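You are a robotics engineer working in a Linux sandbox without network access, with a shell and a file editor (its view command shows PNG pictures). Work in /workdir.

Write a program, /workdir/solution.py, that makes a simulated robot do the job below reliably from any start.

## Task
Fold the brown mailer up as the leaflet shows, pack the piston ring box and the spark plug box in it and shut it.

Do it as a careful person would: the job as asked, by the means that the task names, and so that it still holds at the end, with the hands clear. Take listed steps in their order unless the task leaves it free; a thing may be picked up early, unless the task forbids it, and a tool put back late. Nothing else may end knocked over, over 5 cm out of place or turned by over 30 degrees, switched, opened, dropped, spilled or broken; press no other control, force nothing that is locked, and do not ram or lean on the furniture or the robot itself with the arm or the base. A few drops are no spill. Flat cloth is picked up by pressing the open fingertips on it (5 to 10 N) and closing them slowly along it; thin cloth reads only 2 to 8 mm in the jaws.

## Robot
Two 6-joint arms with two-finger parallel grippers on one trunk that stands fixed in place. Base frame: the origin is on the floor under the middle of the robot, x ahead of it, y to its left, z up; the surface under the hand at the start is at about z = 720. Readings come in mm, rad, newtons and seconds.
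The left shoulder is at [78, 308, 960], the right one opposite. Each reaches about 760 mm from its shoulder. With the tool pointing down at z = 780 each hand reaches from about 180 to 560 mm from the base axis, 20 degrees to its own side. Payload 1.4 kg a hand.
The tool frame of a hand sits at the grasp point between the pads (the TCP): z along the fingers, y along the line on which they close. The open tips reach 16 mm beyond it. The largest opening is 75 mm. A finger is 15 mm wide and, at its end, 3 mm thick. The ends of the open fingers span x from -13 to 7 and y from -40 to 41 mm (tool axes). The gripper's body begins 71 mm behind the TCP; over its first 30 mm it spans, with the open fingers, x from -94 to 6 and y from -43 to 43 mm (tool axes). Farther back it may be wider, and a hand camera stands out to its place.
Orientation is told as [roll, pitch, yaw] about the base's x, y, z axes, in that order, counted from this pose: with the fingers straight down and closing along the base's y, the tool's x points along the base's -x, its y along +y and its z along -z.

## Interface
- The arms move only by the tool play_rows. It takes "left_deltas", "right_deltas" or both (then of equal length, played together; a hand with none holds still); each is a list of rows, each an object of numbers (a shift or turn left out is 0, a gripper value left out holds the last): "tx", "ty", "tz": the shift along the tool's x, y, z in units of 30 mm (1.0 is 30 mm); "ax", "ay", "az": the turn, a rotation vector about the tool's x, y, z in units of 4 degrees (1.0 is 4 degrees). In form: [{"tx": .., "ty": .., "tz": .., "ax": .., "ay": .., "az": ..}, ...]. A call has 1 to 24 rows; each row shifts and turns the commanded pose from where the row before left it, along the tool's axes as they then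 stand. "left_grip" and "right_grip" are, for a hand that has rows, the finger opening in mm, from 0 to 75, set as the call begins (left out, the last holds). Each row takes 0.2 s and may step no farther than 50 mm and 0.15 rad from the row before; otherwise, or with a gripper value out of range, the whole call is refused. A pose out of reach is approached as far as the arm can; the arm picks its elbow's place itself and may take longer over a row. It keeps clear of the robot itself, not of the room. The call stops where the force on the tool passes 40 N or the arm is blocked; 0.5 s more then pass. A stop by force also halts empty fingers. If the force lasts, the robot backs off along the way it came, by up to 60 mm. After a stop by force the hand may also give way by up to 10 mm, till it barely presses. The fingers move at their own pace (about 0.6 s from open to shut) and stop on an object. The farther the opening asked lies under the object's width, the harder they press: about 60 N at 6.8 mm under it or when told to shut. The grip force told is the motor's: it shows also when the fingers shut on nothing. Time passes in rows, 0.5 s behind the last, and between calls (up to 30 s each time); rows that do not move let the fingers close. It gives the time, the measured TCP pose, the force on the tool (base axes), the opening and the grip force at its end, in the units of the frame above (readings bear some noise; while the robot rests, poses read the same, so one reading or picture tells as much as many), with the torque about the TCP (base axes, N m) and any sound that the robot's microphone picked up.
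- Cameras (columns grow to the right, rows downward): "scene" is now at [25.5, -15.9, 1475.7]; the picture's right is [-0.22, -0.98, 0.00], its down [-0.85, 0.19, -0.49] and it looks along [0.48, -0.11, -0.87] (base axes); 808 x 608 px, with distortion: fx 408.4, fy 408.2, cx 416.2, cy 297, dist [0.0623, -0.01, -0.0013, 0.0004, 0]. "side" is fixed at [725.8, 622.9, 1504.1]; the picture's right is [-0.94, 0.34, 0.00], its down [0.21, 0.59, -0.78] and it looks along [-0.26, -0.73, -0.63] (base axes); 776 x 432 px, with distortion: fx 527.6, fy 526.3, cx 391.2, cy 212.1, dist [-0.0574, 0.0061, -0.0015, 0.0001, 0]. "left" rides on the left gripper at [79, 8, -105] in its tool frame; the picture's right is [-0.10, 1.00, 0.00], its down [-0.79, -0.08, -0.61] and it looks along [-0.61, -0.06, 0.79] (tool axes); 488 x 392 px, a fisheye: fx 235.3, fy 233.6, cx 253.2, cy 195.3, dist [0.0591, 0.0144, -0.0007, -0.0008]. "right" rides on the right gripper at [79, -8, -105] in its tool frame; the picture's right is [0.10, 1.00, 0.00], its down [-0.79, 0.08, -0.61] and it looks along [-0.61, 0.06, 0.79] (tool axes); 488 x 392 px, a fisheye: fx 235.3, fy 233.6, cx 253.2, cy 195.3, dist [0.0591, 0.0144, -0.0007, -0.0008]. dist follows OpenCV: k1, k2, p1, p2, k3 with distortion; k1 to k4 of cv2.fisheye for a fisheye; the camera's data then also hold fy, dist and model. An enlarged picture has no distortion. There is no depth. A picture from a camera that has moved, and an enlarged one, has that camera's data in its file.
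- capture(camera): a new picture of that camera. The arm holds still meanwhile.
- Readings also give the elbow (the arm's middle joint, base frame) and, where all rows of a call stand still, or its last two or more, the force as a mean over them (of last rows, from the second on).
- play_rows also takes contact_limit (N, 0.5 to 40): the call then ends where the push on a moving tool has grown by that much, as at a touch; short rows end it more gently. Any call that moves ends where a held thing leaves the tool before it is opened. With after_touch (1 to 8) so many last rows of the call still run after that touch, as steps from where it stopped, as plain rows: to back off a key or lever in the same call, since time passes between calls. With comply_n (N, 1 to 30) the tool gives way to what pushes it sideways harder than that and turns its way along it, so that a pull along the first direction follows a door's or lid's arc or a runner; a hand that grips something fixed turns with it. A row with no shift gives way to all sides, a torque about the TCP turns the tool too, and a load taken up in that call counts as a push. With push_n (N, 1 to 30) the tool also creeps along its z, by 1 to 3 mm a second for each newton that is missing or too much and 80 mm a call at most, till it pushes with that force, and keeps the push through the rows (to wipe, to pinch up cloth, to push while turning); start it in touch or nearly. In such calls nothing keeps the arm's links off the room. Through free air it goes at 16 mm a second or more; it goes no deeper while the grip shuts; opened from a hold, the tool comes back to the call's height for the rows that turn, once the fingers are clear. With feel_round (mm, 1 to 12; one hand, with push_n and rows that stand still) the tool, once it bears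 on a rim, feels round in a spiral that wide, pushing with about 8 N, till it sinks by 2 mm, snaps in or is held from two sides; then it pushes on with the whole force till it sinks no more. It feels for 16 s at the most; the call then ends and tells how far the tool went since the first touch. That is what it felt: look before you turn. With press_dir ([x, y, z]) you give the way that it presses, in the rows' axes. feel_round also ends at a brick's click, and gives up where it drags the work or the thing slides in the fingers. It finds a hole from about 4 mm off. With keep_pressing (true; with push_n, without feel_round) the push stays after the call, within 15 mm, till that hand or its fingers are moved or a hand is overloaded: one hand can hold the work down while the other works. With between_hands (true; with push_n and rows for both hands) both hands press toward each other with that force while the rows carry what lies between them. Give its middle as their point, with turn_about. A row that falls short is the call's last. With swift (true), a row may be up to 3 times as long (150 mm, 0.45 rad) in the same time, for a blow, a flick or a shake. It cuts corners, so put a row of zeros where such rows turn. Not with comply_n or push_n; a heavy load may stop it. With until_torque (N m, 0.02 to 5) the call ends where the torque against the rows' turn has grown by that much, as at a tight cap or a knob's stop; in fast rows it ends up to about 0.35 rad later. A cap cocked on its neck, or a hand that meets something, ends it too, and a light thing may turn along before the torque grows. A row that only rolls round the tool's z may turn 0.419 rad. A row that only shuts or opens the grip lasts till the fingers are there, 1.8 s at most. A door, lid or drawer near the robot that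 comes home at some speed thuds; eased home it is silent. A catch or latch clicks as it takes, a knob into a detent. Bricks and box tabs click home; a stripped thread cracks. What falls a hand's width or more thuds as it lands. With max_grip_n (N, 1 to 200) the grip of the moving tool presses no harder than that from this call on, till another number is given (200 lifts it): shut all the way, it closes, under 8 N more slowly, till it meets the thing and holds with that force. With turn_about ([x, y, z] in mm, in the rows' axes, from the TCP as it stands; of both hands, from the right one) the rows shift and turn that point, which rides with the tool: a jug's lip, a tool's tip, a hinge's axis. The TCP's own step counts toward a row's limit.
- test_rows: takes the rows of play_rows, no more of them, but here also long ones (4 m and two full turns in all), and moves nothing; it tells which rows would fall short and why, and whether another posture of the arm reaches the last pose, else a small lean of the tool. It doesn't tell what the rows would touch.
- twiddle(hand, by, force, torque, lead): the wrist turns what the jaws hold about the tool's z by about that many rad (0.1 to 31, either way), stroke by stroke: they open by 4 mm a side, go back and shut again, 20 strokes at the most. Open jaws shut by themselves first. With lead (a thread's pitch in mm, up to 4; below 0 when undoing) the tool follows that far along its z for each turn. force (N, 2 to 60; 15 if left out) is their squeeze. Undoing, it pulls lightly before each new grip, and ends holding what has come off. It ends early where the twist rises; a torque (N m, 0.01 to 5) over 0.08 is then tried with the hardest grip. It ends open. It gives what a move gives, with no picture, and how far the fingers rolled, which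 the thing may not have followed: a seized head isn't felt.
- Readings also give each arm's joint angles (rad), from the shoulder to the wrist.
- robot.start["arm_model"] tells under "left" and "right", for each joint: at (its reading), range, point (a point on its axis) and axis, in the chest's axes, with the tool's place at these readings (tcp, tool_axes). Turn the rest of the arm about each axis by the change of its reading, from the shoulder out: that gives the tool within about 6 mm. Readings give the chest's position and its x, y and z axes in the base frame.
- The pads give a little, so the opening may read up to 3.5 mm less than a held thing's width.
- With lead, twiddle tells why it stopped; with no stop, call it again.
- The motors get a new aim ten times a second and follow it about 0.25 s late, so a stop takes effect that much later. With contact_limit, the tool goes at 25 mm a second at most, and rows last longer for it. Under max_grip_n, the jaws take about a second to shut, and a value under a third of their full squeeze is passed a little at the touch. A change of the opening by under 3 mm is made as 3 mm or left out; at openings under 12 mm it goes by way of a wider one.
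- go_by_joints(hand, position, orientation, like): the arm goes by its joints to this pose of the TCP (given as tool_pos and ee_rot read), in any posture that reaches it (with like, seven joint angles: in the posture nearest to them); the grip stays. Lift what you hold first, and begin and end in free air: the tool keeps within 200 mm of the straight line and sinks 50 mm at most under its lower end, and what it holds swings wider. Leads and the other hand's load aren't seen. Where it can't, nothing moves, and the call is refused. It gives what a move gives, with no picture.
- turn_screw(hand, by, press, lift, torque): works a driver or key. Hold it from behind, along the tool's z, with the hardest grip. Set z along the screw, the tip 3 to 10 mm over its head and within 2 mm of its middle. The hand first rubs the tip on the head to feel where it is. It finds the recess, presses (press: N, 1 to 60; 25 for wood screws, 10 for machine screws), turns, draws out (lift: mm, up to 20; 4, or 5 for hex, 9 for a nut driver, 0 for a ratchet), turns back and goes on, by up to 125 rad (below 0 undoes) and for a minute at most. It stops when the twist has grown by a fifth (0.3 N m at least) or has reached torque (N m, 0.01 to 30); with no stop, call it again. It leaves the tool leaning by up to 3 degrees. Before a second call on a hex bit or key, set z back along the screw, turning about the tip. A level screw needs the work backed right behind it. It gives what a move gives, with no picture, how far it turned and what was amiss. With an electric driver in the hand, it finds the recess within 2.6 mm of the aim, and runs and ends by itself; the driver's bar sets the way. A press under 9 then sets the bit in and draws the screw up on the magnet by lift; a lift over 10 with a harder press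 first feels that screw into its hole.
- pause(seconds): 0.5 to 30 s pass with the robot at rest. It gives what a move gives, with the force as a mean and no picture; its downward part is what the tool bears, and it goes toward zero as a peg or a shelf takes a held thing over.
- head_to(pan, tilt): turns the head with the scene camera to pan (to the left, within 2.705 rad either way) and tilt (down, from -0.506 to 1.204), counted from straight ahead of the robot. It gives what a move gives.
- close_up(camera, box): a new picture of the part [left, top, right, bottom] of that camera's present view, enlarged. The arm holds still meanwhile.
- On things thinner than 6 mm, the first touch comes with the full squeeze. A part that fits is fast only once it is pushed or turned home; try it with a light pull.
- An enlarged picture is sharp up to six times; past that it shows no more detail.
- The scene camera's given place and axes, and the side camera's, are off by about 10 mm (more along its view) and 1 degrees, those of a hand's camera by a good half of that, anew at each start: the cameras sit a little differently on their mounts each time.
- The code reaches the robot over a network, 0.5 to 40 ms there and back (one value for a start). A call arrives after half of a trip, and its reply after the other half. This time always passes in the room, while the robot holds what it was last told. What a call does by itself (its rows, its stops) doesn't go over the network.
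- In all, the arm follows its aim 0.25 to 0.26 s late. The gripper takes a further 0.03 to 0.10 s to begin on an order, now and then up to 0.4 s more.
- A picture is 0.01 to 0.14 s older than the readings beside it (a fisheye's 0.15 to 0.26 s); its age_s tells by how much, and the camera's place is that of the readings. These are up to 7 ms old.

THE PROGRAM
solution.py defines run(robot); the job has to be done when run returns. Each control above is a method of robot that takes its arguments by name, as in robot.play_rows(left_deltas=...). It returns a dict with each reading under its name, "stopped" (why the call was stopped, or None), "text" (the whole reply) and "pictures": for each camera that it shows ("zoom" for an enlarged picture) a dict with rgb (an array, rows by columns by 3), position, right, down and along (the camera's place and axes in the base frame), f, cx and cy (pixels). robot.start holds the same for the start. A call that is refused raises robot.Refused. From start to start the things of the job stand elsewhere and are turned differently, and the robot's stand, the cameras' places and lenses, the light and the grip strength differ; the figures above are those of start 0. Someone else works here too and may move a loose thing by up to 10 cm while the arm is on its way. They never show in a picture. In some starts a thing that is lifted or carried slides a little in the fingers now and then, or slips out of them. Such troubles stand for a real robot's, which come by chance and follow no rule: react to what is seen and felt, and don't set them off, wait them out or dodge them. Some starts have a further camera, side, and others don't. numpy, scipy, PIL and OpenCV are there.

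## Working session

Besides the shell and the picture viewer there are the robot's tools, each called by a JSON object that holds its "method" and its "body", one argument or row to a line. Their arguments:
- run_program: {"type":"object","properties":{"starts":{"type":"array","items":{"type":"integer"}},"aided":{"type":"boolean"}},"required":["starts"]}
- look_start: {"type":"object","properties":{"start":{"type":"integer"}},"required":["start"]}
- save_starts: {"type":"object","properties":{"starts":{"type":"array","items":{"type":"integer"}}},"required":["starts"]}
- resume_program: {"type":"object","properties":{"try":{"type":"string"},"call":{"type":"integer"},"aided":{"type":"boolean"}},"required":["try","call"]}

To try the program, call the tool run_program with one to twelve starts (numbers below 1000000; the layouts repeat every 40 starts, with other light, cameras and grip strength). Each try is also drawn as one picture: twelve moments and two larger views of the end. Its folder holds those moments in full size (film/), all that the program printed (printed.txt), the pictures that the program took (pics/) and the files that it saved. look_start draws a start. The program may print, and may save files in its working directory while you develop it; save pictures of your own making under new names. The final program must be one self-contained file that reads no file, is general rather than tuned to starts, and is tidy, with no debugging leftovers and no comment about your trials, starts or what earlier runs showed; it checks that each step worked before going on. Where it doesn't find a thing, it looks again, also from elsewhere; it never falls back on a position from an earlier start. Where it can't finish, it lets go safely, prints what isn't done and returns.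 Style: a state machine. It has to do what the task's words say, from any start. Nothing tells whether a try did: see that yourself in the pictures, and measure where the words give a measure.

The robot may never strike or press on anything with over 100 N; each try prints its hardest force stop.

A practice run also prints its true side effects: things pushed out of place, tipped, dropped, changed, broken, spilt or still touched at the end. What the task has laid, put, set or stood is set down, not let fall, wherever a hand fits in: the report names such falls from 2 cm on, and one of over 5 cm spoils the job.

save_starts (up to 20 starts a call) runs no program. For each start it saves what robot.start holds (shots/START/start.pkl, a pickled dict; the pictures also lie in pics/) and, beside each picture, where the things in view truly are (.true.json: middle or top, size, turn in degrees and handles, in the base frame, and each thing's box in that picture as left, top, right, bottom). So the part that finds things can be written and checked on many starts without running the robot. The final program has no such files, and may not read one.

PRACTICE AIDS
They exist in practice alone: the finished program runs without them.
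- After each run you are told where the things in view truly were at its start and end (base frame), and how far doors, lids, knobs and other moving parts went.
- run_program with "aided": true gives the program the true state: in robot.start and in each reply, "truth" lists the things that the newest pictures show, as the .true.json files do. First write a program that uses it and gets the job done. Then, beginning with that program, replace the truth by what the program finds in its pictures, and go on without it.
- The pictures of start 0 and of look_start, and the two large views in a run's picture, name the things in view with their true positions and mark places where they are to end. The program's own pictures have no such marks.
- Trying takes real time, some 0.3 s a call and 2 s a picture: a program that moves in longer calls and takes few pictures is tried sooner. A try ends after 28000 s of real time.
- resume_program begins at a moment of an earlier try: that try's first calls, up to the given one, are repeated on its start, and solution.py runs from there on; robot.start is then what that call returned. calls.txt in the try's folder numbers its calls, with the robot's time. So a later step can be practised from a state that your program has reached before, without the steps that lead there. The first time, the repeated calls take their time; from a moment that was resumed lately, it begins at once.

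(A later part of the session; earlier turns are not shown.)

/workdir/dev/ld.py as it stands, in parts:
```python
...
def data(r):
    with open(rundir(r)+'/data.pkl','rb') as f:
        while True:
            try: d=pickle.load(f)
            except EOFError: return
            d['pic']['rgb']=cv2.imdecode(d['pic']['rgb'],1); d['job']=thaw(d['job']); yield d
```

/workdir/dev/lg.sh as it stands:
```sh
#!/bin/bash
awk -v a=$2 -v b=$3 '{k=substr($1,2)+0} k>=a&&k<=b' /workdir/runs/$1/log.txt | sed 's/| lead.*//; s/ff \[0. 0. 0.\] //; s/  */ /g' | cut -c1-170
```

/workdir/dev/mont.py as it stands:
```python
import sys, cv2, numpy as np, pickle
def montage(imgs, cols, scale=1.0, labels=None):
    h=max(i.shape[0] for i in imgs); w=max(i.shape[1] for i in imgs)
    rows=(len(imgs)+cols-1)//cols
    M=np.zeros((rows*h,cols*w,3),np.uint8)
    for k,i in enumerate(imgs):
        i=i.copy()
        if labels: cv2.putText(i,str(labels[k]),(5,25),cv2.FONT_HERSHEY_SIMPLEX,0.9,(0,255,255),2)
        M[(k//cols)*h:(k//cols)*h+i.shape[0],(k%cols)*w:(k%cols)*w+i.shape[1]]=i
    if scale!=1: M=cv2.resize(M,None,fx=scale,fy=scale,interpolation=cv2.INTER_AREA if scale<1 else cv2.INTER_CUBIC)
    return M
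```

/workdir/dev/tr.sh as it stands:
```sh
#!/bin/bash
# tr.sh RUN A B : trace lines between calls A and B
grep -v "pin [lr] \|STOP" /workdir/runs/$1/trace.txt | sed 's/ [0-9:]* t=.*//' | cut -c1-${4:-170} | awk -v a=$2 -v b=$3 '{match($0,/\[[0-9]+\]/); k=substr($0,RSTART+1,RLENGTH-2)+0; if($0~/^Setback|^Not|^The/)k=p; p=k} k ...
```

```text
truly, parts that move: brown mailer left inner wall turns from 90 (shut) to 0 (open) degrees: -0 at the start, -6.5 to 112 on the way, 97.8 at the end; brown mailer left front ear turns from 90 (shut) to 0 (open) degrees: -0 at the start, -5.3 to 146.6 on the way, 89.4 at the end; brown mailer left wall top turns from 90 (shut) to 0 (open) degrees: -0 at the start, -4.8 to 99.4 on the way, 81.4 at the end; brown mailer left outer wall turns from 90 (shut) to 0 (open) degrees: -0 at the start, -4.3 to 90.4 on the way, 89.6 at the end; brown mailer front wall turns from 90 (shut) to 0 (open) degrees: 0 at the start, 0 to 136.5 on the way, 89.2 at the end; brown mailer right front ear turns from 90 (shut) to 0 (open) degrees: -0 at the start, -2.4 to 153.6 on the way, 89.4 at the end; brown mailer left back ear turns from 90 (shut) to 0 (open) degrees: 0 at the start, -25.1 to 148 on the way, 89.4 at the end; brown mailer right outer wall turns from 90 (shut) to 0 (open) degrees: -0 at the start, -0.1 to 90.4 on the way, 89.6 at the end
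[34] Setback in park: stopped in row 8 (left hand): the held thing left the tool; the commanded pose is now the measured one
[146] Setback in back_wall: stopped in row 10 (right hand): the force on the tool passed its limit at 40 N (the readings are from after the stop); the commanded pose is now the measured one
[167] Setback in drag: the mailer has moved
[360] Setback in right_ears: the right back ear springs back
The mailer is folded, packed and shut.
END 660 done 20:30:40 cpu=98

start 29: the program ran to its end; ended at 1079 s after 567 calls; force stops 0; side effects: none; picture: runs/081_start29/film.png
truly, at the start (base frame, mm): brown mailer middle [363.0, -53.0, 721.0], turned -114.0 degrees; piston ring box middle [558.0, 77.0, 728.0], turned -108.0 degrees; brown mailer inside top [367.0, -55.0, 723.0], turned -114.0 degrees; spark plug box middle [446.0, 228.0, 730.0], turned 24.0 degrees; brown mailer right outer wall middle [316.0, -159.0, 721.0], turned to -0.0 degrees (shut 90.0, open 0.0); brown mailer right front ear middle [249.0, -117.0, 721.0], turned to -0.0 degrees (shut 90.0, open 0.0); brown mailer front wall middle [290.0, -21.0, 721.0], turned to 0.0 degrees (shut 90.0, open 0.0); brown mailer right wall top middle [303.0, -189.0, 721.0], turned to -0.0 degrees (shut 90.0, open 0.0); brown mailer right back ear middle [393.0, -181.0, 721.0], turned to 0.0 degrees (shut 90.0, open 0.0); brown mailer back wall middle [436.0, -86.0, 721.0], turned to -0.0 degrees (shut 90.0, open 0.0); brown mailer left front ear middle [333.0, 74.0, 721.0], turned to -0.0 degrees (shut 90.0, open 0.0); brown mailer right inner wall middle [290.0, -218.0, 721.0], turned to -0.0 degrees (shut 90.0, open 0.0); brown mailer left wall top middle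 [423.0, 82.0, 721.0], turned to -0.0 degrees (shut 90.0, open 0.0); brown mailer left inner wall middle [436.0, 111.0, 721.0], turned to -0.0 degrees (shut 90.0, open 0.0); brown mailer left outer wall middle [410.0, 52.0, 721.0], turned to -0.0 degrees (shut 90.0, open 0.0); brown mailer left back ear middle [477.0, 10.0, 721.0], turned to 0.0 degrees (shut 90.0, open 0.0)
truly, at the end (base frame, mm): brown mailer middle [427.0, 7.0, 721.0], turned -99.0 degrees; piston ring box middle [436.0, 28.0, 731.0], turned 170.0 degrees; brown mailer inside top [431.0, 7.0, 723.0], turned -99.0 degrees; spark plug box middle [428.0, -23.0, 733.0], turned -11.0 degrees; wire brush middle [262.0, -474.0, 740.0], turned -60.0 degrees; lapping stick middle [350.0, -370.0, 729.0], turned -127.0 degrees; piston middle [417.0, -530.0, 743.0], turned -105.0 degrees; spark plug middle [107.0, -498.0, 728.0], turned -85.0 degrees; steel rinsing cup middle [361.0, -658.0, 758.0], turned -135.0 degrees; head nut middle [193.0, -653.0, 729.0], turned -135.0 degrees; copper washer middle [223.0, -682.0, 725.0], turned -135.0 degrees; head nut middle [175.0, -676.0, 729.0], turned -118.0 degrees; copper washer middle [206.0, -706.0, 725.0], turned -135.0 degrees; steel nut dish middle [177.0, -700.0, 732.0], turned -130.0 degrees; brown mailer left front ear middle [411.0, 94.0, 750.0], turned to 89.4 degrees (shut 90.0, open 0.0); brown mailer left wall top middle [440.0, 89.0, 781.0], turned to 80.9 degrees (shut 90.0, open 0.0)
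truly, parts that move: brown mailer right outer wall turns from 90 (shut) to 0 (open) degrees: -0 at the start, -0 to 90.4 on the way, 89.6 at the end; brown mailer right front ear turns from 90 (shut) to 0 (open) degrees: -0 at the start, -3 to 152.7 on the way, 89.4 at the end; brown mailer front wall turns from 90 (shut) to 0 (open) degrees: 0 at the start, 0 to 137 on the way, 89.2 at the end; brown mailer right wall top turns from 90 (shut) to 0 (open) degrees: -0 at the start, -0.2 to 98.5 on the way, 81.2 at the end; brown mailer right back ear turns from 90 (shut) to 0 (open) degrees: 0 at the start, -22.6 to 148.4 on the way, 89.4 at the end; brown mailer back wall turns from 90 (shut) to 0 (open) degrees: -0 at the start, -0 to 146.1 on the way, 91.2 at the end; brown mailer left front ear turns from 90 (shut) to 0 (open) degrees: -0 at the start, -3.1 to 147.1 on the way, 89.4 at the end; brown mailer right inner wall turns from 90 (shut) to 0 (open) degrees: -0 at the start, -0 to 111.9 on the way, 98 at the end
[46] Setback in park: stopped in row 7 (right hand): the held thing left the tool; the commanded pose is now the measured one
[251] Setback in right_ears: the right back ear springs back
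[383] Setback in pack: the piston ring box is not in the fingers
The mailer is folded, packed and shut.
END 567 done 20:26:01 cpu=65
```

```bash
cd /workdir
for s in 10 19 22 29 12; do echo "--- $s"; grep -n -B7 -A3 -E "Setback in (park|pack)" runs/081_start$s/trace.txt | cut -c1-210 | grep -v "^--$" | head -44; done
```

```text
--- 10
101-[442] peek packed box 414,-30,0 -94 t0 | pisto [-20.6   7.6  11. ] -1 | F=89 B=89
102-== [442] pack 20:16:45 t=803 cpu=47
103-[446] LOOK 0.81 box 414,-30,0 -94 t0 | pisto [-20.6   7.6  11. ] -1 | rfe=89 ro=90 rt=82
104-[449] sight l 0.00 corr [0. 0. 0.]
105-   [449] parcel from hand 1.44 [ -3.8   3.3 -11.3] 0.0
106-   [453] gripped l goal [-316.9  199.6   -3.6] miss [ 0.9  0.3 -0.9] F [-0.  -3.1  2.3] gap 23.5 8.3
107-   [454] STOP stopped in row 5 (left hand): the held thing left the tool; the commanded pose is now the measured one
108:Setback in pack: stopped in row 5 (left hand): the held thing left the tool; the commanded pose is now the measured one
109-== [454] recover 20:17:10 t=826 cpu=49
110-[461] LOOK 0.81 box 414,-30,0 -94 t0 | pisto [-20.6   7.6  11. ] -1 | rfe=89 ro=90 rt=82 ri=98
111-== [462] park 20:17:23 t=835 cpu=50
112-== [462] drag 20:17:23 t=835 cpu=50
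113-== [462] pack 20:17:23 t=835 cpu=50
114-[465] LOOK 0.81 box 414,-30,0 -94 t0 | pisto [-20.6   7.6  11. ] -1 | rfe=89 ro=90 rt=82 ri=98
115-[468] sight l 0.00 corr [0. 0. 0.]
116-   [468] parcel from hand 0.26 [ 14.  -23.7  -2. ] 32.0
117:Setback in pack: the spark plug box is not where it was
118-== [468] recover 20:17:33 t=843 cpu=51
119-[475] LOOK 0.81 box 414,-30,0 -94 t0 | pisto [-20.6   7.6  11. ] -1 | rfe=89 ro=90 rt=82 ri=98
120-== [478] park 20:17:49 t=853 cpu=53
125-== [494] drag 20:18:18 t=880 cpu=54
126-== [494] pack 20:18:18 t=880 cpu=54
127-[497] LOOK 0.81 box 414,-30,0 -94 t0 | pisto [-20.6   7.6  11. ] -1 | rfe=89 ro=90 rt=82 ri=98
128-[500] sight l 0.00 corr [0. 0. 0.]
129-   [500] parcel from hand 1.48 [ -3.7   3.2 -10.7] 0.0
130-   [503] gripped l goal [-310.4  195.9   -3. ] miss [-0.3 -3.1 -1.7] F [-0.  -1.1  0.6] gap 23.5 10.8
131-   [505] STOP stopped in row 2 (left hand): the held thing left the tool; the commanded pose is now the measured one
132:Setback in pack: stopped in row 2 (left hand): the held thing left the tool; the commanded pose is now the measured one
133-== [505] recover 20:18:40 t=899 cpu=56
134-[512] LOOK 0.82 box 414,-30,0 -94 t0 | pisto [-20.6   7.6  11. ] -1 | rfe=89 ro=90 rt=82 ri=98
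135-== [513] park 20:18:52 t=908 cpu=57
--- 19
11-[41] sight r 0.00 corr [0. 0. 0.]
12-   [41] parcel from hand 1.33 [-3.7  8.  -2.7] 0.0
13-   [45] gripped r goal [-377.2   97.9    6. ] miss [ 2.8 -0.6 -3.8] F [ 2.7 -0.9  0.8] gap 54.0 13.4
14-   [49] down r goal [-274.1  -74.1    8.7] miss [  5.   -1.6 -10.3] F [ 4.5 -1.9  7.7] gap 53.8 12.7
15-   [57] parcel from hand 1.33 [ 1.1  1.6 -2. ] 0.0
16-   [60] gripped l goal [-262.1  -70.1    5.7] miss [ 0.7 -0.7  0.1] F [-0.7 -0.2  1.5] gap 54.1 14.2
17-   [61] STOP stopped in row 3 (left hand): the held thing left the tool; the commanded pose is now the measured one
18:Setback in park: stopped in row 3 (left hand): the held thing left the tool; the commanded pose is now the measured one
19-== [61] recover 19:54:24 t=98 cpu=10
20-[68] LOOK 0.97 box 387,-256,0 -118 t0 | 
21-== [70] park 19:54:37 t=108 cpu=11
96-   [386] raised l goal [-81.4 -24.  123.4] miss [-2.3 -0.  -2. ] F [-1.3 -2.6 -0.3] gap 0.0 45.6
97-   [389] astride l goal [-63. -18.  34.] miss [-1.  -0.6  2.2] F [-1.6 -0.9  2.4] gap 51.7 0.0
98-[397] peek low box 432,-106,0 -100 t0 | F=90 B=89 lfe=90 lbe=90 lo=90 lt=99 li=61 rfe=89 rbe=89 ro=90 rt=81 ri=98
99-   [401] TEXT heard: click
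100-   [401] pressed l goal [-81.  -13.2  11. ] miss [-2.1 -1.8  3.1] F [0.6 0.4 8.7] gap 9.5 6.3
101-[411] LOOK 0.79 box 432,-105,0 -100 t0 | 
102-== [411] pack 20:15:55 t=780 cpu=45
103:Setback in pack: the mailer has wandered off
104-== [411] recover 20:15:55 t=780 cpu=45
105-[420] LOOK 0.79 box 432,-105,0 -100 t0 | rfe=89 rbe=89[81] ro=90 rt=81 ri=98
106-== [422] park 20:16:09 t=794 cpu=46
--- 22
6-[15] sight r 0.88 corr [ 9.6 -3.4  0.3]
7-edge -44.5 199 target [405. -20. 720.] [(array([660., 129., 728.]), -38), (array([586.,  50., 730.]), 37)]
8-== [21] park 19:53:29 t=29 cpu=5
9-[23] sight l 0.30 corr [-0.8  0.1  1.1]
10-   [23] parcel from hand 1.28 [-4.6  3.  -2.7] 0.0
11-   [32] gripped l goal [-240.8  127.4    6. ] miss [-1.4  2.8  0.6] F [-0.1  0.6  0.1] gap 23.4 11.9
12-   [34] STOP stopped in row 8 (left hand): the held thing left the tool; the commanded pose is now the measured one
13:Setback in park: stopped in row 8 (left hand): the held thing left the tool; the commanded pose is now the measured one
14-== [34] recover 19:53:51 t=52 cpu=7
15-[41] LOOK 0.97 box 356,-105,0 -119 t0 | 
16-== [45] park 19:54:07 t=61 cpu=8
--- 29
7-== [21] park 19:53:32 t=28 cpu=5
8-   [23] parcel from hand 1.48 [-1.8  1.3  0. ] 0.0
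9-   [26] gripped l goal [-293.8  -35.     6.1] miss [0.2 2.5 2. ] F [ 0.8 -0.5  1.1] gap 23.5 11.1
10-   [30] down l goal [-495.9   47.5    6.1] miss [-3.6  5.8  6.6] F [-0.2  1.4  0.9] gap 23.5 10.7
11-   [39] parcel from hand 1.15 [ 2.1  5.7 -3.3] -1.0
12-   [44] gripped r goal [-210.5  124.8    5.3] miss [-0.3  0.2  1. ] F [ 2.2 -1.3  2.3] gap 54.5 10.5
13-   [46] STOP stopped in row 7 (right hand): the held thing left the tool; the commanded pose is now the measured one
14:Setback in park: stopped in row 7 (right hand): the held thing left the tool; the commanded pose is now the measured one
15-== [46] recover 19:54:30 t=76 cpu=9
16-[53] LOOK 0.96 box 363,-53,0 -114 t0 | 
17-== [57] park 19:54:47 t=87 cpu=11
99-   [363] pressed l goal [-81.  -13.2  11. ] miss [-4.5 -2.1 -0.9] F [ 1.  -0.9  8.3] gap 9.5 6.0
100-[373] LOOK 0.80 box 418,6,0 -99 t0 | 
101-== [373] pack 20:14:57 t=740 cpu=41
102-[376] LOOK 0.80 box 418,6,0 -99 t0 | lfe=89 lo=90 lt=81
103-[380] sight l 0.00 corr [0. 0. 0.]
104-   [380] parcel from hand 1.13 [-7.1  3.2 -6.7] -1.0
105-   [383] gripped l goal [-316.3  173.6    1. ] miss [ 1.6 -0.8 -0.3] F [ 1.  -0.8  0.9] gap 0.0 42.0
106:Setback in pack: the piston ring box is not in the fingers
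107-== [383] recover 20:15:19 t=760 cpu=43
108-[390] LOOK 0.80 box 418,6,0 -99 t0 | lfe=89 lo=90 lt=81
109-== [394] park 20:15:35 t=769 cpu=45
--- 12
107-   [426] pressed l goal [-81.  -13.2  11. ] miss [-2.  -3.3 -1.5] F [ 0.7 -0.8 10.3] gap 9.3 7.7
108-[436] LOOK 0.82 box 426,7,0 -94 t0 | 
109-== [436] pack 20:18:01 t=845 cpu=52
110-[439] LOOK 0.82 box 426,7,0 -94 t0 | 
111-[445] sight l 0.00 corr [0. 0. 0.]
112-   [445] parcel from hand 0.93 [ -5.9  20.6 -14. ] -1.0
113-   [454] gripped l goal [-384.9  -68.    -6.3] miss [  1.2  -7.5 -10.5] F [ 6.1 -0.4 20.3] gap 65.3 11.5
114:Setback in pack: the piston ring box is not in the fingers
115-== [454] recover 20:18:32 t=871 cpu=55
116-[461] LOOK 0.82 box 426,7,0 -94 t0 | 
117-== [465] park 20:18:51 t=882 cpu=57
```

```bash
cd /workdir && cat dev/ld.py | head -30; cat > dev/t_boxes.py <<'EOF'
import sys; from ld import *
for run in sys.argv[1:]:
    print('---',run); last={}
    for d in data(run):
        for k in('piston ring box','spark plug box'):
            t=d['truth'].get(k)
            if t:
                v=(tuple(np.round(t['centre'])),round(t['yaw']),t.get('tilt'))
                if last.get(k)!=v: print(d['n'],d['state'],d['kw'].get('camera'),k[:5],*[int(x) for x in v[0]],v[1:],'| bel',[(None if p.centre is None else p.centre.round(),round(p.yaw)) for p in d['job'].parcels if p.name==k][0]); last[k]=v
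EOF
cd dev; OMP_NUM_THREADS=1 python3 t_boxes.py 081_start10 081_start12 081_start29 081_start22 081_start19 2>&1 | cut -c1-150 | awk '!/tuck_flap|shut|_wing/'
```

```text
import sys,glob; sys.path.insert(0,'/workdir/dev')
OPTS={}
exec(''.join(open(f).read() for f in sorted(glob.glob('/workdir/src/p*.py')))); exec(open('/workdir/dev/wrap.py').read().replace('def run(','def run_('))
def rundir(r): return sorted(glob.glob('/workdir/runs/*'))[-1] if r=='last' else glob.glob(f'/workdir/runs/{r}*')[0]
def data(r):
    with open(rundir(r)+'/data.pkl','rb') as f:
        while True:
            try: d=pickle.load(f)
            except EOFError: return
            d['pic']['rgb']=cv2.imdecode(d['pic']['rgb'],1); d['job']=thaw(d['job']); yield d
--- 081_start10
4 find scene pisto 640 -15 728 (131, 0) | bel (None, 0)
4 find scene spark 558 60 730 (-14, 0) | bel (None, 0)
40 park scene spark 632 271 730 (-5, 0) | bel (array([637., 270., 730.]), -13)
59 park scene pisto 643 168 728 (165, 0) | bel (array([637., 166., 728.]), -48)
429 pack left pisto 410 -11 804 (176, 0) | bel (array([637., 177., 719.]), -13)
442 pack scene pisto 423 -10 731 (175, 0) | bel (array([418.,  -9., 728.]), -13)
461 recover scene spark 634 285 730 (7, 0) | bel (array([625., 280., 719.]), -4)
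468 pack left spark 621 233 730 (4, 0) | bel (array([631., 290., 730.]), 8)
494 park scene spark 628 265 730 (-5, 0) | bel (array([637., 270., 730.]), 5)
512 recover scene spark 623 267 730 (-11, 0) | bel (array([621., 273., 719.]), -4)
530 park scene spark 634 262 730 (-4, 0) | bel (array([637., 270., 730.]), -10)
550 pack left spark 401 -63 811 (-4, 1) | bel (array([628., 269., 717.]), -3)
564 pack scene pisto 424 -10 731 (175, 0) | bel (array([418.,  -9., 728.]), -13)
564 pack scene spark 415 -61 733 (-3, 0) | bel (array([420., -62., 730.]), -3)
--- 081_start12
4 find scene pisto 469 181 728 (22, 0) | bel (None, 0)
4 find scene spark 624 55 730 (-169, 0) | bel (None, 0)
35 park scene pisto 394 369 728 (11, 0) | bel (array([398., 375., 728.]), 22)
50 park scene spark 500 369 730 (-172, 0) | bel (array([502., 374., 730.]), 11)
461 recover scene pisto 393 363 728 (11, 0) | bel (array([380., 394., 714.]), -80)
487 pack left pisto 416 26 809 (-3, 0) | bel (array([393., 371., 731.]), -349)
500 pack scene pisto 420 34 731 (-2, 0) | bel (array([427.,  31., 728.]), -349)
514 pack left spark 418 -24 811 (176, 0) | bel (array([496., 376., 731.]), 8)
526 pack scene pisto 421 33 731 (-2, 0) | bel (array([427.,  31., 728.]), -349)
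526 pack scene spark 428 -23 733 (175, 0) | bel (array([422., -19., 730.]), 8)
--- 081_start29
4 find scene pisto 558 77 728 (-108, 0) | bel (None, 0)
4 find scene spark 446 228 730 (24, 0) | bel (None, 0)
35 park scene spark 602 380 730 (8, 0) | bel (array([593., 390., 730.]), 24)
53 recover scene pisto 487 167 728 (-122, 0) | bel (array([556.,  90., 725.]), 72)
71 park scene pisto 639 290 728 (178, 0) | bel (array([637., 300., 728.]), 58)
390 recover scene pisto 541 287 728 (179, 0) | bel (array([623., 309., 721.]), -1)
408 park scene pisto 650 280 728 (176, 0) | bel (array([637., 300., 728.]), 0)
425 pack left pisto 416 26 805 (170, 1) | bel (array([634., 299., 721.]), -3)
437 pack scene pisto 427 25 731 (170, 0) | bel (array([420.,  35., 728.]), -3)
454 pack left spark 406 -29 814 (-9, 1) | bel (array([585., 398., 723.]), 9)
465 pack scene pisto 428 27 731 (170, 0) | bel (array([420.,  35., 728.]), -3)
465 pack scene spark 418 -23 733 (-10, 0) | bel (array([417., -17., 730.]), 9)
--- 081_start22
4 find scene pisto 658 115 728 (142, 0) | bel (None, 0)
4 find scene spark 582 36 730 (36, 0) | bel (None, 0)
41 recover scene spark 607 129 740 (33, 24) | bel (array([581.,  53., 727.]), 37)
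57 park scene pisto 659 116 728 (140, 0) | bel (array([661., 130., 728.]), -37)
57 park scene spark 598 187 732 (5, 90) | bel (array([574., 218., 716.]), 44)
77 park scene spark 648 281 732 (-2, 90) | bel (array([637., 300., 730.]), 6)
510 pack left pisto 405 -12 814 (176, 0) | bel (array([654., 150., 717.]), -38)
523 pack scene pisto 406 -6 731 (175, 0) | bel (array([413.,   8., 728.]), -38)
540 pack left spark 397 -60 811 (-6, 88) | bel (array([632., 312., 725.]), -1)
551 pack scene pisto 408 -7 731 (175, 0) | bel (array([413.,   8., 728.]), -38)
551 pack scene spark 409 -62 735 (-5, 90) | bel (array([410., -43., 730.]), -1)
--- 081_start19
4 find scene pisto 646 19 728 (-141, 0) | bel (None, 0)
4 find scene spark 574 -75 730 (121, 0) | bel (None, 0)
38 park scene spark 633 213 730 (171, 0) | bel (array([636., 211., 730.]), -59)
54 park scene pisto 442 4 728 (-141, 0) | bel (array([442.,  13., 728.]), 39)
68 recover scene pisto 439 10 728 (-141, 0) | bel (array([445.,   4., 726.]), 40)
86 park scene pisto 631 124 728 (162, 0) | bel (array([637., 121., 728.]), 39)
456 pack left pisto 402 -71 810 (-179, 0) | bel (array([629., 123., 722.]), -18)
465 pack scene pisto 412 -65 731 (179, 0) | bel (array([410., -74., 728.]), -18)
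486 pack left spark 399 -122 812 (179, 0) | bel (array([634., 213., 723.]), -9)
496 pack scene pisto 412 -65 731 (178, 0) | bel (array([410., -74., 728.]), -18)
496 pack scene spark 410 -119 733 (178, 0) | bel (array([ 409., -124.,  730.]), -9)
```

```bash
cd /workdir && grep -c "left the tool" runs/07[89]*/trace.txt | grep -v ":0"; for s in 1 8 16 22; do echo "--- $s"; n=$(grep -m1 -oE "\[[0-9]+\] STOP stopped in row [0-9]+ \(right hand\): the force" runs/081_start$s/trace.txt | grep -oE "[0-9]+" | head -1); grep -B4 -m1 "the force on the tool" runs/081_start$s/trace.txt | cut -c1-150; dev/lg.sh 081_start$s $((n-3)) $n | cut -c1-150; done; echo; grep -h " pin " runs/081_start*/trace.txt | awk '{print}' | sed 's/  */ /g' | cut -c1-110 | head -50
```

```text
runs/078_start0/trace.txt:2
runs/078_start12/trace.txt:4
runs/078_start14/trace.txt:6
runs/078_start2/trace.txt:4
runs/078_start20/trace.txt:4
runs/078_start29/trace.txt:2
runs/078_start3/trace.txt:2
runs/078_start6/trace.txt:8
runs/078_start9/trace.txt:4
runs/079_start1/trace.txt:2
runs/079_start10/trace.txt:1
runs/079_start13/trace.txt:1
runs/079_start16/trace.txt:1
runs/079_start19/trace.txt:4
runs/079_start27/trace.txt:3
runs/079_start29/trace.txt:1
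runs/079_start9/trace.txt:2
--- 1
== [196] front_wall 20:01:12 t=354 cpu=32
   [203] pin r goal [-0.  -5.   2.8] miss [-2.2  6.4 -0.1] F [ 0.9 -0.9 24.9] gap 0.0 44.2
[214] LOOK 0.93 box 390,9,0 -94 t0 | B=65 lfe=6 lbe=-3 rbe=-10
[224] LOOK 0.93 box 390,9,0 -94 t0 | B=65 lfe=21 lbe=-3 rbe=-10
   [232] STOP stopped in row 16 (right hand): the force on the tool passed its limit at 40 N (the readings are from after the stop); the commanded pos
[229] l n1 goal [-136. -79. 4.8] miss [ 0.6 -2.7 -2.4] rot [-0.2 0. 0. ] F [ 0.2 -1.2 -1.5] g 29.9 0.0 
[230] l n6 goal [-104.2 -78.9 15.8] miss [1.7 1.2 0.4] rot [-0. 0.5 0. ] F [-0.9 1.3 -2.2] g 29.9 0.1 
[231] l n2 goal [-104.2 -78.9 15.8] miss [ 0.8 1. -0.7] rot [ 0. 0.7 -0. ] F [-0.2 1.3 0.1] g 3.1 1.4 
[232] l n16 goal [-104.2 -36.3 29.9] miss [ 2.1 0.8 -2.8] rot [-3.3 0.7 3.5] F [-0.2 -2.2 0.2] g 5.9 3.0 
--- 8
[149] LOOK 0.89 box 394,17,1 -90 t0 | B=65 lbe=-3 rbe=-10
== [149] front_wall 19:59:13 t=263 cpu=22
   [156] pin r goal [-0.  -5.   2.8] miss [-0.9  1.9 -0.8] F [-0.1  0.5 21.6] gap 0.0 39.5
[167] LOOK 0.90 box 394,17,0 -90 t0 | B=65 lfe=15 lbe=-3 rbe=-10
   [175] STOP stopped in row 13 (right hand): the force on the tool passed its limit at 40 N (the readings are from after the stop); the commanded pos
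[172] l n1 goal [-136. -79. 4.5] miss [-0.9 0.4 -0.4] rot [0.2 0.3 0.2] F [ 0.5 -0.2 -2.1] g 30.0 0.1 
[173] l n6 goal [-104.2 -79. 15.6] miss [0.1 2.2 0.9] rot [ 0.2 0.2 -0. ] F [-1.3 0.4 0.2] g 30.0 0.0 
[174] l n2 goal [-104.2 -79. 15.6] miss [0.3 2.5 0.9] rot [ 0.3 0.1 -0. ] F [-0.7 0.7 -1.6] g 4.2 0.3 
[175] l n16 goal [-104.2 -36.3 29.9] miss [-2.4 25.4 -5.8] rot [-25.7 12.5 4.2] F [ 1.6 -2.1 3.8] g 3.0 34.2 
--- 16
== [89] back_wall 19:55:50 t=144 cpu=15
   [94] pin r goal [0.  5.  2.8] miss [ 0.9  0.7 -2.3] F [-0.1 -0.2 22.6] gap 0.0 40.2
[105] LOOK 0.95 box 403,4,0 -91 t0 | lbe=10
[113] LOOK 0.94 box 403,4,0 -91 t0 | lbe=24
   [122] STOP stopped in row 16 (right hand): the force on the tool passed its limit at 40 N (the readings are from after the stop); the commanded pos
[119] l n1 goal [-136. 79. 4.5] miss [-0.4 0.8 -1.1] rot [-0.5 0. 0.7] F [-0.2 0.6 -1.5] g 30.0 0.0 
[120] l n6 goal [-104.2 79. 15.6] miss [1.4 2.8 1.6] rot [0.4 0.2 0.3] F [-0.3 0.9 0. ] g 30.0 0.1 
[121] l n2 goal [-104.2 79. 15.6] miss [0.2 3.4 0.6] rot [0.4 0.1 0.3] F [-0.6 2.1 -1.7] g 3.1 1.0 
[122] l n16 goal [-104.2 36.3 29.9] miss [ 3.1 -6.5 0.4] rot [10.5 3.7 -3.2] F [ 0.5 -1.1 0.1] g 2.2 36.9 
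--- 22
== [114] back_wall 19:56:45 t=179 cpu=19
   [119] pin r goal [0.  5.  2.8] miss [-1.6 -0.8 -1. ] F [ 2.3 -2.9 26.6] gap 0.0 41.4
[130] LOOK 0.95 box 399,-34,0 -92 t0 | lbe=10
[139] LOOK 0.95 box 399,-34,0 -92 t0 | lbe=25
   [146] STOP stopped in row 10 (right hand): the force on the tool passed its limit at 40 N (the readings are from after the stop); the commanded pos
[143] l n1 goal [-136. 79. 4.7] miss [0.5 0.2 0.8] rot [ 0.2 0.1 -0.2] F [-1.6 0.6 1.6] g 30.0 0.1 
[144] l n5 goal [-104.2 78.9 15.7] miss [0.6 1.5 1.8] rot [ 0.7 0.6 -0. ] F [-0.5 -0.2 -0.4] g 30.0 0.0 
[145] l n2 goal [-104.2 78.9 15.7] miss [ 0.1 0.6 -0.5] rot [ 0.1 -0. 0.1] F [ 0. -0.3 -0.5] g 3.1 1.4 
[146] l n16 goal [-104.2 36.3 29.9] miss [ -1.6 -27.6 -5.5] rot [36.9 15. -8. ] F [ 0.3 -2.4 -0.4] g 3.1 21.5 

 [135] pin r goal [-0. 5. 2.8] miss [-0.5 0.7 -2.1] F [ 0.3 -0.4 22.9] gap 0.0 44.1
 [177] pin r goal [190. 0. 2.8] miss [-3.2 3.7 -1.5] F [ 0.2 -3.7 22.7] gap 66.2 0.1
 [203] pin r goal [-0. -5. 2.8] miss [-2.2 6.4 -0.1] F [ 0.9 -0.9 24.9] gap 0.0 44.2
 [263] pin r goal [190. 0. 2.8] miss [-0.3 -2.1 -1.2] F [ 1. -0.5 22.6] gap 65.8 0.1
 [303] pin l goal [-190. -0. 2.8] miss [ 0.2 -1.4 -2.6] F [-0.4 -1.5 22.3] gap 65.8 0.1
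 [129] pin r goal [-0. 5. 2.8] miss [-2. -0.3 -1.7] F [ 0.5 -1.2 22. ] gap 0.0 35.2
 [175] pin r goal [190. -0. 2.8] miss [-7. 4. -2.9] F [-0. -1.5 24.6] gap 66.0 0.0
 [201] pin r goal [ 0. -5. 2.8] miss [-7. 7.4 -1.1] F [ 0.9 -1.1 25.8] gap 0.0 39.2
 [233] pin r goal [190. 0. 2.8] miss [-4.5 1.7 -1.2] F [-0.1 -0.5 22.9] gap 65.6 0.0
 [273] pin l goal [-135. -0. 2.8] miss [-0.5 -2.5 -3.4] F [ 0.4 -1.9 21. ] gap 65.6 0.0
 [88] pin r goal [-0. 5. 2.8] miss [ 1.1 2.8 -2.7] F [-0.3 -0.7 23. ] gap 0.0 45.9
 [133] pin r goal [190. 0. 2.8] miss [-2.2 1.1 -1.3] F [ 0.5 -1.5 23.4] gap 65.4 0.0
 [161] pin r goal [ 0. -5. 2.8] miss [-3.3 3.8 -0. ] F [ 0.1 -2.3 25.8] gap 0.0 46.0
 [196] pin r goal [190. -0. 2.8] miss [-4.3 5.7 -2.2] F [ 0.6 -1.3 22.4] gap 65.6 0.1
 [284] pin r goal [190. 0. 2.8] miss [-0.1 -3. -1.8] F [ 0.4 0. 21.6] gap 66.1 0.1
 [318] pin l goal [-190. 0. 2.8] miss [ 0.1 0.3 -1.9] F [-0.6 -2.4 22.3] gap 65.6 0.1
 [108] pin r goal [0. 5. 2.8] miss [ 1.8 0.9 -0.1] F [ 1.4 -1.8 22.3] gap 0.0 36.7
 [155] pin r goal [190. 0. 2.8] miss [-3.6 5.9 -0.3] F [-0. -3.2 23.1] gap 65.5 0.0
 [181] pin r goal [-0. -5. 2.8] miss [-6.6 10. 3. ] F [ 1.2 -0.7 26.8] gap 0.0 40.0
 [215] pin r goal [190. 0. 2.8] miss [-3.6 6.3 0.1] F [-0.1 -3.5 24.4] gap 65.5 0.1
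 [270] pin r goal [190. -0. 2.8] miss [-1.3 -0.1 -0.2] F [ 1. -2.7 22.6] gap 65.2 0.2
 [295] pin l goal [-135. -0. 2.8] miss [-0.9 -2.2 -2.9] F [-0.5 -2.2 21.2] gap 65.5 0.1
 [94] pin r goal [0. 5. 2.8] miss [ 0.9 0.7 -2.3] F [-0.1 -0.2 22.6] gap 0.0 40.2
 [138] pin r goal [190. -0. 2.8] miss [-1.2 0.7 -1.6] F [ 1.4 -2.5 21.1] gap 65.5 0.0
 [161] pin r goal [-0. -5. 2.8] miss [-1.3 1.9 -0.3] F [-0. -1.3 22.5] gap 0.0 40.3
 [197] pin r goal [190. -0. 2.8] miss [-3.7 3.9 -0.1] F [-0.2 -1.5 22.8] gap 65.5 0.1
 [221] pin r goal [190. -0. 2.8] miss [-0.2 0.4 -1.3] F [ 0.8 -2.1 22.7] gap 65.2 0.1
 [238] pin r goal [190. -0. 2.8] miss [-0.5 0.7 -1.6] F [ 1.7 -2.4 23.4] gap 65.7 0.1
 [255] pin r goal [190. -0. 2.8] miss [-1.1 0.2 -1.6] F [ 1.1 -2.8 21.4] gap 65.4 0.1
 [137] pin l goal [-0. 5. 2.8] miss [-0.5 1.6 -4.4] F [-0.3 -0.1 23.6] gap 0.0 45.5
 [170] pin r goal [190. -0. 2.8] miss [-0. -0.9 -4. ] F [ 0.7 -3.3 24.1] gap 65.7 0.1
 [200] pin r goal [ 0. -5. 2.8] miss [ 0.1 1.1 -1.3] F [ 0.4 -1.2 25.5] gap 0.0 45.7
 [238] pin r goal [190. -0. 2.8] miss [-2.5 3.8 -3.5] F [-0.6 -2.3 23.4] gap 65.7 0.1
 [286] pin l goal [-170. -0. 2.8] miss [-0.5 -3.9 -2. ] F [-1.1 0.2 21.2] gap 65.9 0.1
 [92] pin r goal [-0. 5. 2.8] miss [ 2.5 1.9 -3.1] F [-0.3 -1.3 24.5] gap 0.0 42.4
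 [127] pin r goal [190. 0. 2.8] miss [-2.6 7.6 -1.2] F [-0.5 -3.3 24.1] gap 65.6 0.1
 [155] pin r goal [ 0. -5. 2.8] miss [-1.5 8.9 -0.8] F [ 1.1 -1.3 27.2] gap 0.0 46.0
 [187] pin r goal [190. -0. 2.8] miss [-3.2 3.6 -0.6] F [-0.7 -0.7 23.3] gap 65.6 0.0
 [227] pin l goal [-190. -0. 2.8] miss [ 0.6 -0.2 -4.3] F [-1.2 -4.7 24.7] gap 65.3 0.0
 [119] pin r goal [0. 5. 2.8] miss [-1.6 -0.8 -1. ] F [ 2.3 -2.9 26.6] gap 0.0 41.4
 [203] pin r goal [0. 5. 2.8] miss [-3. 2.3 -1.6] F [ 2.8 -1.3 26.2] gap 0.0 41.3
 [227] pin r goal [190. -0. 2.8] miss [-3.2 5.6 -3.2] F [ 0.1 -2. 23.3] gap 65.5 0.1
 [253] pin r goal [-0. -5. 2.8] miss [-6.1 3. -1.8] F [ 1.7 -2. 26.9] gap 0.0 41.4
 [285] pin r goal [190. -0. 2.8] miss [-5.7 7.1 -2.5] F [-0.5 -2.2 22.6] gap 65.5 0.1
 [324] pin l goal [-115. -0. 2.8] miss [ 0.6 -3.1 -1.4] F [-0.2 -0. 20.3] gap 66.3 0.1
 [377] pin l goal [-115. 0. 2.8] miss [-0.6 -1.4 0.2] F [-1.3 2.5 20.5] gap 65.9 0.1
 [93] pin r goal [0. 5. 2.8] miss [-0.6 -1.6 -4.3] F [ 2.3 -1.6 23.7] gap 0.0 41.5
 [124] pin r goal [190. 0. 2.8] miss [-3.7 3. -2.8] F [-0.3 -3. 24.3] gap 65.6 0.1
 [148] pin r goal [-0. -5. 2.8] miss [-4.5 4.4 -0.9] F [ 1.5 -1.2 25.2] gap 0.0 41.7
 [179] pin r goal [190. -0. 2.8] miss [-4.9 2.7 -2. ] F [ 1.2 -3. 23.3] gap 65.9 0.0
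```

```bash
cd /workdir && for f in runs/07[5-9]*/trace.txt; do awk -v f=$f '/^== /{st=$3} /STOP.*force on the tool/{print f,st,$0}' $f; done | cut -c1-140; ls runs/081_start22/ | head -20; grep -E "^ *14[3-7]" runs/081_start22/calls.txt | cut -c1-400; ls runs/081_start22/pics | wc -l
```

```text
runs/077_start12/trace.txt front_wall    [198] STOP stopped in row 7 (right hand): the force on the tool passed its limit at 40 N (the readi
runs/078_start0/trace.txt drag    [84] STOP stopped in row 19 (right hand): the force on the tool passed its limit at 40 N (the readings are
runs/079_start13/trace.txt pack    [783] STOP stopped in row 2 (left hand): the force on the tool passed its limit at 40 N (the readings are
runs/079_start27/trace.txt back_wall    [135] STOP stopped in row 1 (right hand): the force on the tool passed its limit at 45 N (the readin
runs/079_start29/trace.txt front_wall    [248] STOP stopped in row 1 (right hand): the force on the tool passed its limit at 48 N (the readi
runs/079_start4/trace.txt back_wall    [140] STOP stopped in row 7 (right hand): the force on the tool passed its limit at 40 N (the reading
calls.txt
data.pkl
film
film.png
log.txt
pics
printed.txt
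solution.py
state.pkl
trace.txt
v005_find_scene.jpg
v006_find_scene.jpg
v008_find_left.jpg
v010_find_left.jpg
v013_find_right.jpg
v015_find_right.jpg
v023_park_left.jpg
v041_recover_scene.jpg
v048_park_right.jpg
v060_park_left.jpg
143 221.0 s play_rows
144 222.5 s play_rows
145 223.9 s play_rows
146 226.4 s play_rows
147 227.3 s play_rows
320
```

```bash
cd /workdir && grep -H -A2 -E "l n1[0-9] goal \[-104.2 +-?36.3" runs/081_start*/log.txt | sed 's/  */ /g; s/runs.081_//; s/.log.txt//; s/| lead.*//' | grep -E "36.3" | cut -c1-140
```

```text
start1:[163] l n16 goal [-104.2 36.3 29.9] ff [0. 0. 0.] miss [ 5.1 -0.2 3.2] rot [ 1.3 -0.2 -1.9] F [-0.5 3.4 -3.9] g 4.2 10.5 
start1:[232] l n16 goal [-104.2 -36.3 29.9] ff [0. 0. 0.] miss [ 2.1 0.8 -2.8] rot [-3.3 0.7 3.5] F [-0.2 -2.2 0.2] g 5.9 3.0 
start10:[160] l n16 goal [-104.2 36.3 29.9] ff [0. 0. 0.] miss [ 2.7 -0.9 2.1] rot [ 1.1 0.6 -1.6] F [ 0.8 4.1 -4.7] g 4.4 10.8 
start10:[218] l n16 goal [-104.2 -36.3 29.9] ff [0. 0. 0.] miss [1.3 1.7 1.5] rot [-2.5 -0.5 2.9] F [-0.2 -1.2 5.8] g 4.4 10.0 
start12:[118] l n16 goal [-104.2 36.3 29.9] ff [0. 0. 0.] miss [ 3.5 -0.7 3.7] rot [ 1.4 0.5 -2. ] F [ 0.8 4.6 -4.9] g 4.9 12.8 
start12:[180] l n16 goal [-104.2 -36.3 29.9] ff [0. 0. 0.] miss [ 1.6 4.5 -4.6] rot [-0.4 1.4 1. ] F [-2.2 -4.9 2.2] g 5.2 14.6 
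start13:[139] l n16 goal [-104.2 36.3 29.9] ff [0. 0. 0.] miss [4. 5.7 7.4] rot [ 2.5 -0.4 -1.8] F [ 1.5 5.1 -8. ] g 5.2 11.6 
start13:[200] l n16 goal [-104.2 -36.3 29.9] ff [0. 0. 0.] miss [ 0.5 0.9 -0.7] rot [-2. 0. 2.3] F [ 0.6 -2.1 4.9] g 5.2 9.9 
start16:[122] l n16 goal [-104.2 36.3 29.9] ff [0. 0. 0.] miss [ 3.1 -6.5 0.4] rot [10.5 3.7 -3.2] F [ 0.5 -1.1 0.1] g 2.2 36.9 
start16:[181] l n16 goal [-104.2 -36.3 29.9] ff [0. 0. 0.] miss [-1.6 6.5 -3.3] rot [-2.2 1.8 2.6] F [ 0.6 -6.4 3.3] g 6.5 26.3 
start19:[222] l n17 goal [-104.2 -36.3 29.9] ff [0. 0. 0.] miss [ 1.7 3.4 -2.3] rot [-0.6 0.5 1. ] F [-2.3 -5.2 2.3] g 5.1 12.9 
start21:[112] l n16 goal [-104.2 36.3 29.9] ff [0. 0. 0.] miss [5.6 1.2 6.1] rot [ 2.1 0.1 -2.7] F [-0.9 3.7 -2.6] g 5.1 13.9 
start21:[172] l n16 goal [-104.2 -36.3 29.9] ff [0. 0. 0.] miss [ 1.3 2.6 -4.1] rot [-2.5 1.7 2.3] F [-3.4 -4.5 2.8] g 7.4 29.0 
start22:[146] l n16 goal [-104.2 36.3 29.9] ff [0. 0. 0.] miss [ -1.6 -27.6 -5.5] rot [36.9 15. -8. ] F [ 0.3 -2.4 -0.4] g 3.1 21.5 
start22:[212] l n16 goal [-104.2 36.3 29.9] ff [0. 0. 0.] miss [ 3.9 -1.5 3.6] rot [ 0.9 0. -1.6] F [ 0.7 1.9 -0.5] g 4.3 4.8 
start22:[270] l n16 goal [-104.2 -36.3 29.9] ff [0. 0. 0.] miss [ 1. 5.9 -1.3] rot [-2.3 2.2 2.7] F [-3.2 -5.2 1.8] g 4.7 46.7 
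start29:[110] l n16 goal [-104.2 36.3 29.9] ff [0. 0. 0.] miss [ 4. -3.5 2.4] rot [-0.1 0. -1.5] F [-0.8 3.1 0.1] g 4.3 5.2 
start29:[165] l n16 goal [-104.2 -36.3 29.9] ff [0. 0. 0.] miss [-1.5 7.3 -5.7] rot [-2.5 2.2 4.1] F [-0.5 -6.4 3.5] g 7.8 32.2 
start4:[127] l n16 goal [-104.2 36.3 29.9] ff [0. 0. 0.] miss [4.3 3.9 7.5] rot [ 2.2 -0.4 -1.8] F [1.7 4.5 0.4] g 5.2 9.9 
start4:[184] l n16 goal [-104.2 -36.3 29.9] ff [0. 0. 0.] miss [ 0.4 1. -0.7] rot [-2.4 0. 2.8] F [-1.8 -2.2 2.4] g 2.5 49.6 
start5:[119] l n16 goal [-104.2 36.3 29.9] ff [0. 0. 0.] miss [ 1.4 -4.1 3.2] rot [ 0.6 0.3 -2. ] F [ 1.6 4.8 -0.9] g 6.0 13.8 
start5:[179] l n16 goal [-104.2 -36.3 29.9] ff [0. 0. 0.] miss [-0.3 2.4 -4.1] rot [-2.6 1.6 2.6] F [-0.4 -4.4 3.5] g 3.6 35.8 
start8:[118] l n16 goal [-104.2 36.3 29.9] ff [0. 0. 0.] miss [5.1 1.9 4.9] rot [ 1.4 -0.3 -1.5] F [ 1.8 3.5 -5.4] g 4.6 7.0 
start8:[175] l n16 goal [-104.2 -36.3 29.9] ff [0. 0. 0.] miss [-2.4 25.4 -5.8] rot [-25.7 12.5 4.2] F [ 1.6 -2.1 3.8] g 3.0 34.2 
```

```bash
cd /workdir && cat dev/see.py; ls runs/081_start22/v1[2-6]* runs/081_start8/v1[5-8]*
```

```text
import sys,glob,os; sys.path.insert(0,'/workdir/dev')
from mont import *
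run=sorted(glob.glob('/workdir/runs/*'))[-1] if sys.argv[1]=='last' else glob.glob(f'/workdir/runs/{sys.argv[1]}*')[0]
pat=sys.argv[2] if len(sys.argv)>2 else ''
F=[f for f in sorted(glob.glob(run+'/v*.jpg')) if any(p in os.path.basename(f) for p in pat.split(','))]
if len(sys.argv)>4: F=eval('F['+sys.argv[4]+']')
cols=int(sys.argv[3]) if len(sys.argv)>3 else 3
imgs=[cv2.imread(f) for f in F]
imgs=[cv2.resize(i,(640,int(640*i.shape[0]/i.shape[1])),interpolation=cv2.INTER_AREA) for i in imgs]
imgs=[(255*(i/255.)**0.7).astype(np.uint8) for i in imgs]
M=montage(imgs,cols,1,[os.path.basename(f)[1:-4] for f in F])
k=min(1,1600/M.shape[1],1300/M.shape[0])
cv2.imwrite('/workdir/view/a.png',cv2.resize(M,None,fx=k,fy=k,interpolation=cv2.INTER_AREA)); print(run,len(F))
runs/081_start22/v121_back_wall_left.jpg
runs/081_start22/v130_back_wall_scene.jpg
runs/081_start22/v132_back_wall_left.jpg
runs/081_start22/v139_back_wall_scene.jpg
runs/081_start22/v141_back_wall_left.jpg
runs/081_start22/v155_recover_scene.jpg
runs/081_start22/v156_recover_scene.jpg
runs/081_start22/v157_recover_scene.jpg
runs/081_start22/v163_drag_left.jpg
runs/081_start22/v165_drag_right.jpg
runs/081_start22/v166_drag_scene.jpg
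runs/081_start22/v167_drag_scene.jpg
runs/081_start8/v153_front_wall_right.jpg
runs/081_start8/v158_front_wall_left.jpg
runs/081_start8/v167_front_wall_scene.jpg
runs/081_start8/v169_front_wall_left.jpg
runs/081_start8/v184_recover_scene.jpg
runs/081_start8/v189_front_wall_right.jpg
```

```bash
cd /workdir && dev/tr.sh 081_start22 146 205 170; echo; dev/tr.sh 081_start16 122 225 170
```

```text
== [146] recover
[155] LOOK 0.55 box 400,-39,14 -89 t15 | 
[155] LOOK 0.60 box 400,-39,14 -89 t15 | 
[156] LOOK 0.67 box 400,-39,14 -89 t15 | 
[157] LOOK 0.60 box 400,-39,14 -89 t15 | 
[157] LOOK 0.60 box 400,-39,14 -89 t15 | 
== [161] park
== [161] drag
   [161] leg [np.float64(0.31)] [((-97, 163), 0), ((180, 0), -45)]
[163] sight l 0.75 corr [-0.1  7.7 -2.1]
[165] sight r 0.48 corr [ 4.  -1.9 -1.8]
[166] LOOK 0.56 box 400,-39,14 -89 t15 | B=15[-10] lid=-1[11] lbe=25[13]
[166] LOOK 0.59 box 400,-39,14 -89 t15 | B=15[-10] lid=-1[11] lbe=25[13]
[167] LOOK 0.66 box 400,-39,14 -89 t15 | B=15[-17] lid=-1[18] lbe=25[10] ro=0[8]
Setback in drag: the mailer has moved
== [167] recover
[176] LOOK 0.59 box 400,-39,14 -89 t15 | ro=0[8]
[176] LOOK 0.59 box 400,-39,14 -89 t15 | ro=0[8]
[177] LOOK 0.66 box 400,-39,14 -89 t15 | lfe=0[-6]
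[178] LOOK 0.60 box 400,-39,14 -89 t15 | lfe=0[-6]
[178] LOOK 0.59 box 400,-39,14 -89 t15 | lfe=0[-6]
== [182] park
== [182] drag
   [182] leg [np.float64(0.31)] [((-97, 163), 0), ((180, 0), -45)]
[184] sight l 0.77 corr [ 1.2 11.3 -1.9]
[196] LOOK 0.83 box 385,-34,3 -91 t2 | 
[197] LOOK 0.93 box 385,-34,3 -91 t2 | li=0[6]
== [197] back_wall

== [122] recover
[131] LOOK 0.25 box 388,1,0 -85 t0 | 
[131] LOOK 0.96 box 388,1,0 -85 t0 | 
== [133] park
== [133] drag
== [133] back_wall
   [143] pushed l goal [-45.   17.9  36.5] miss [-5.6 -0.  -8.9] F [-0.5  3.6  7.8] gap 0.0 37.5
[144] peek pushed box 387,0,1 -85 t0 | B=140 lbe=-5 rbe=-6
[147] LOOK 0.90 box 387,0,1 -85 t0 | B=88 lbe=-3 rbe=-12
   [152] pushed l goal [-20.  128.7 165. ] miss [0.6 3.7 2.7] F [-1.5 -2.9  0. ] gap 0.0 37.8
[153] peek pushed box 387,0,1 -85 t0 | B=64 lbe=-3 rbe=-12
[155] LOOK 0.91 box 387,0,1 -85 t0 | B=66 lbe=-3 rbe=-12
== [155] front_wall
[172] LOOK 0.90 box 387,0,0 -85 t0 | B=66 lfe=21 lbe=-3 rbe=-12
[174] sight l 0.41 corr [ 0.  -2.4 -1.3]
[175] LOOK 0.87 box 387,0,0 -85 t0 | B=66 lfe=21 lbe=-3 rbe=-12
[188] LOOK 0.86 box 387,1,0 -83 t0 | F=39[37] B=67 lfe=22 lbe=-3 rbe=-12
   [201] pushed l goal [-118.4  -63.5   13.2] miss [-1.1 -1.  -0.1] F [0.6 1.5 2.8] gap 0.0 40.2
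[202] peek pushed box 387,1,1 -83 t0 | F=30 lfe=-6 lbe=-3 rbe=-12
[204] LOOK 0.90 box 387,1,1 -83 t0 | F=30 lfe=5 lbe=-3 rbe=-12
   [205] TEXT left hand out of reach, approached as far as the arm can: row 12 (row 12: the arm would meet the robot's body; short by 7.0 mm and 0.052 rad)
Setback in front_wall: left hand out of reach, approached as far as the arm can: row 12 (row 12: the arm would meet the robot's body; short by 7.0 mm and 0.052 rad)
== [205] recover
[214] LOOK 0.92 box 387,1,1 -83 t0 | 
== [216] park
== [216] drag
== [216] front_wall
   [222] TEXT left hand out of reach, approached as far as the arm can: row 12 (row 12: the arm would meet the robot's body; short by 4.0 mm and 0.017 rad)
Setback in front_wall: left hand out of reach, approached as far as the arm can: row 12 (row 12: the arm would meet the robot's body; short by 4.0 mm and 0.017 rad)
== [222] recover
```

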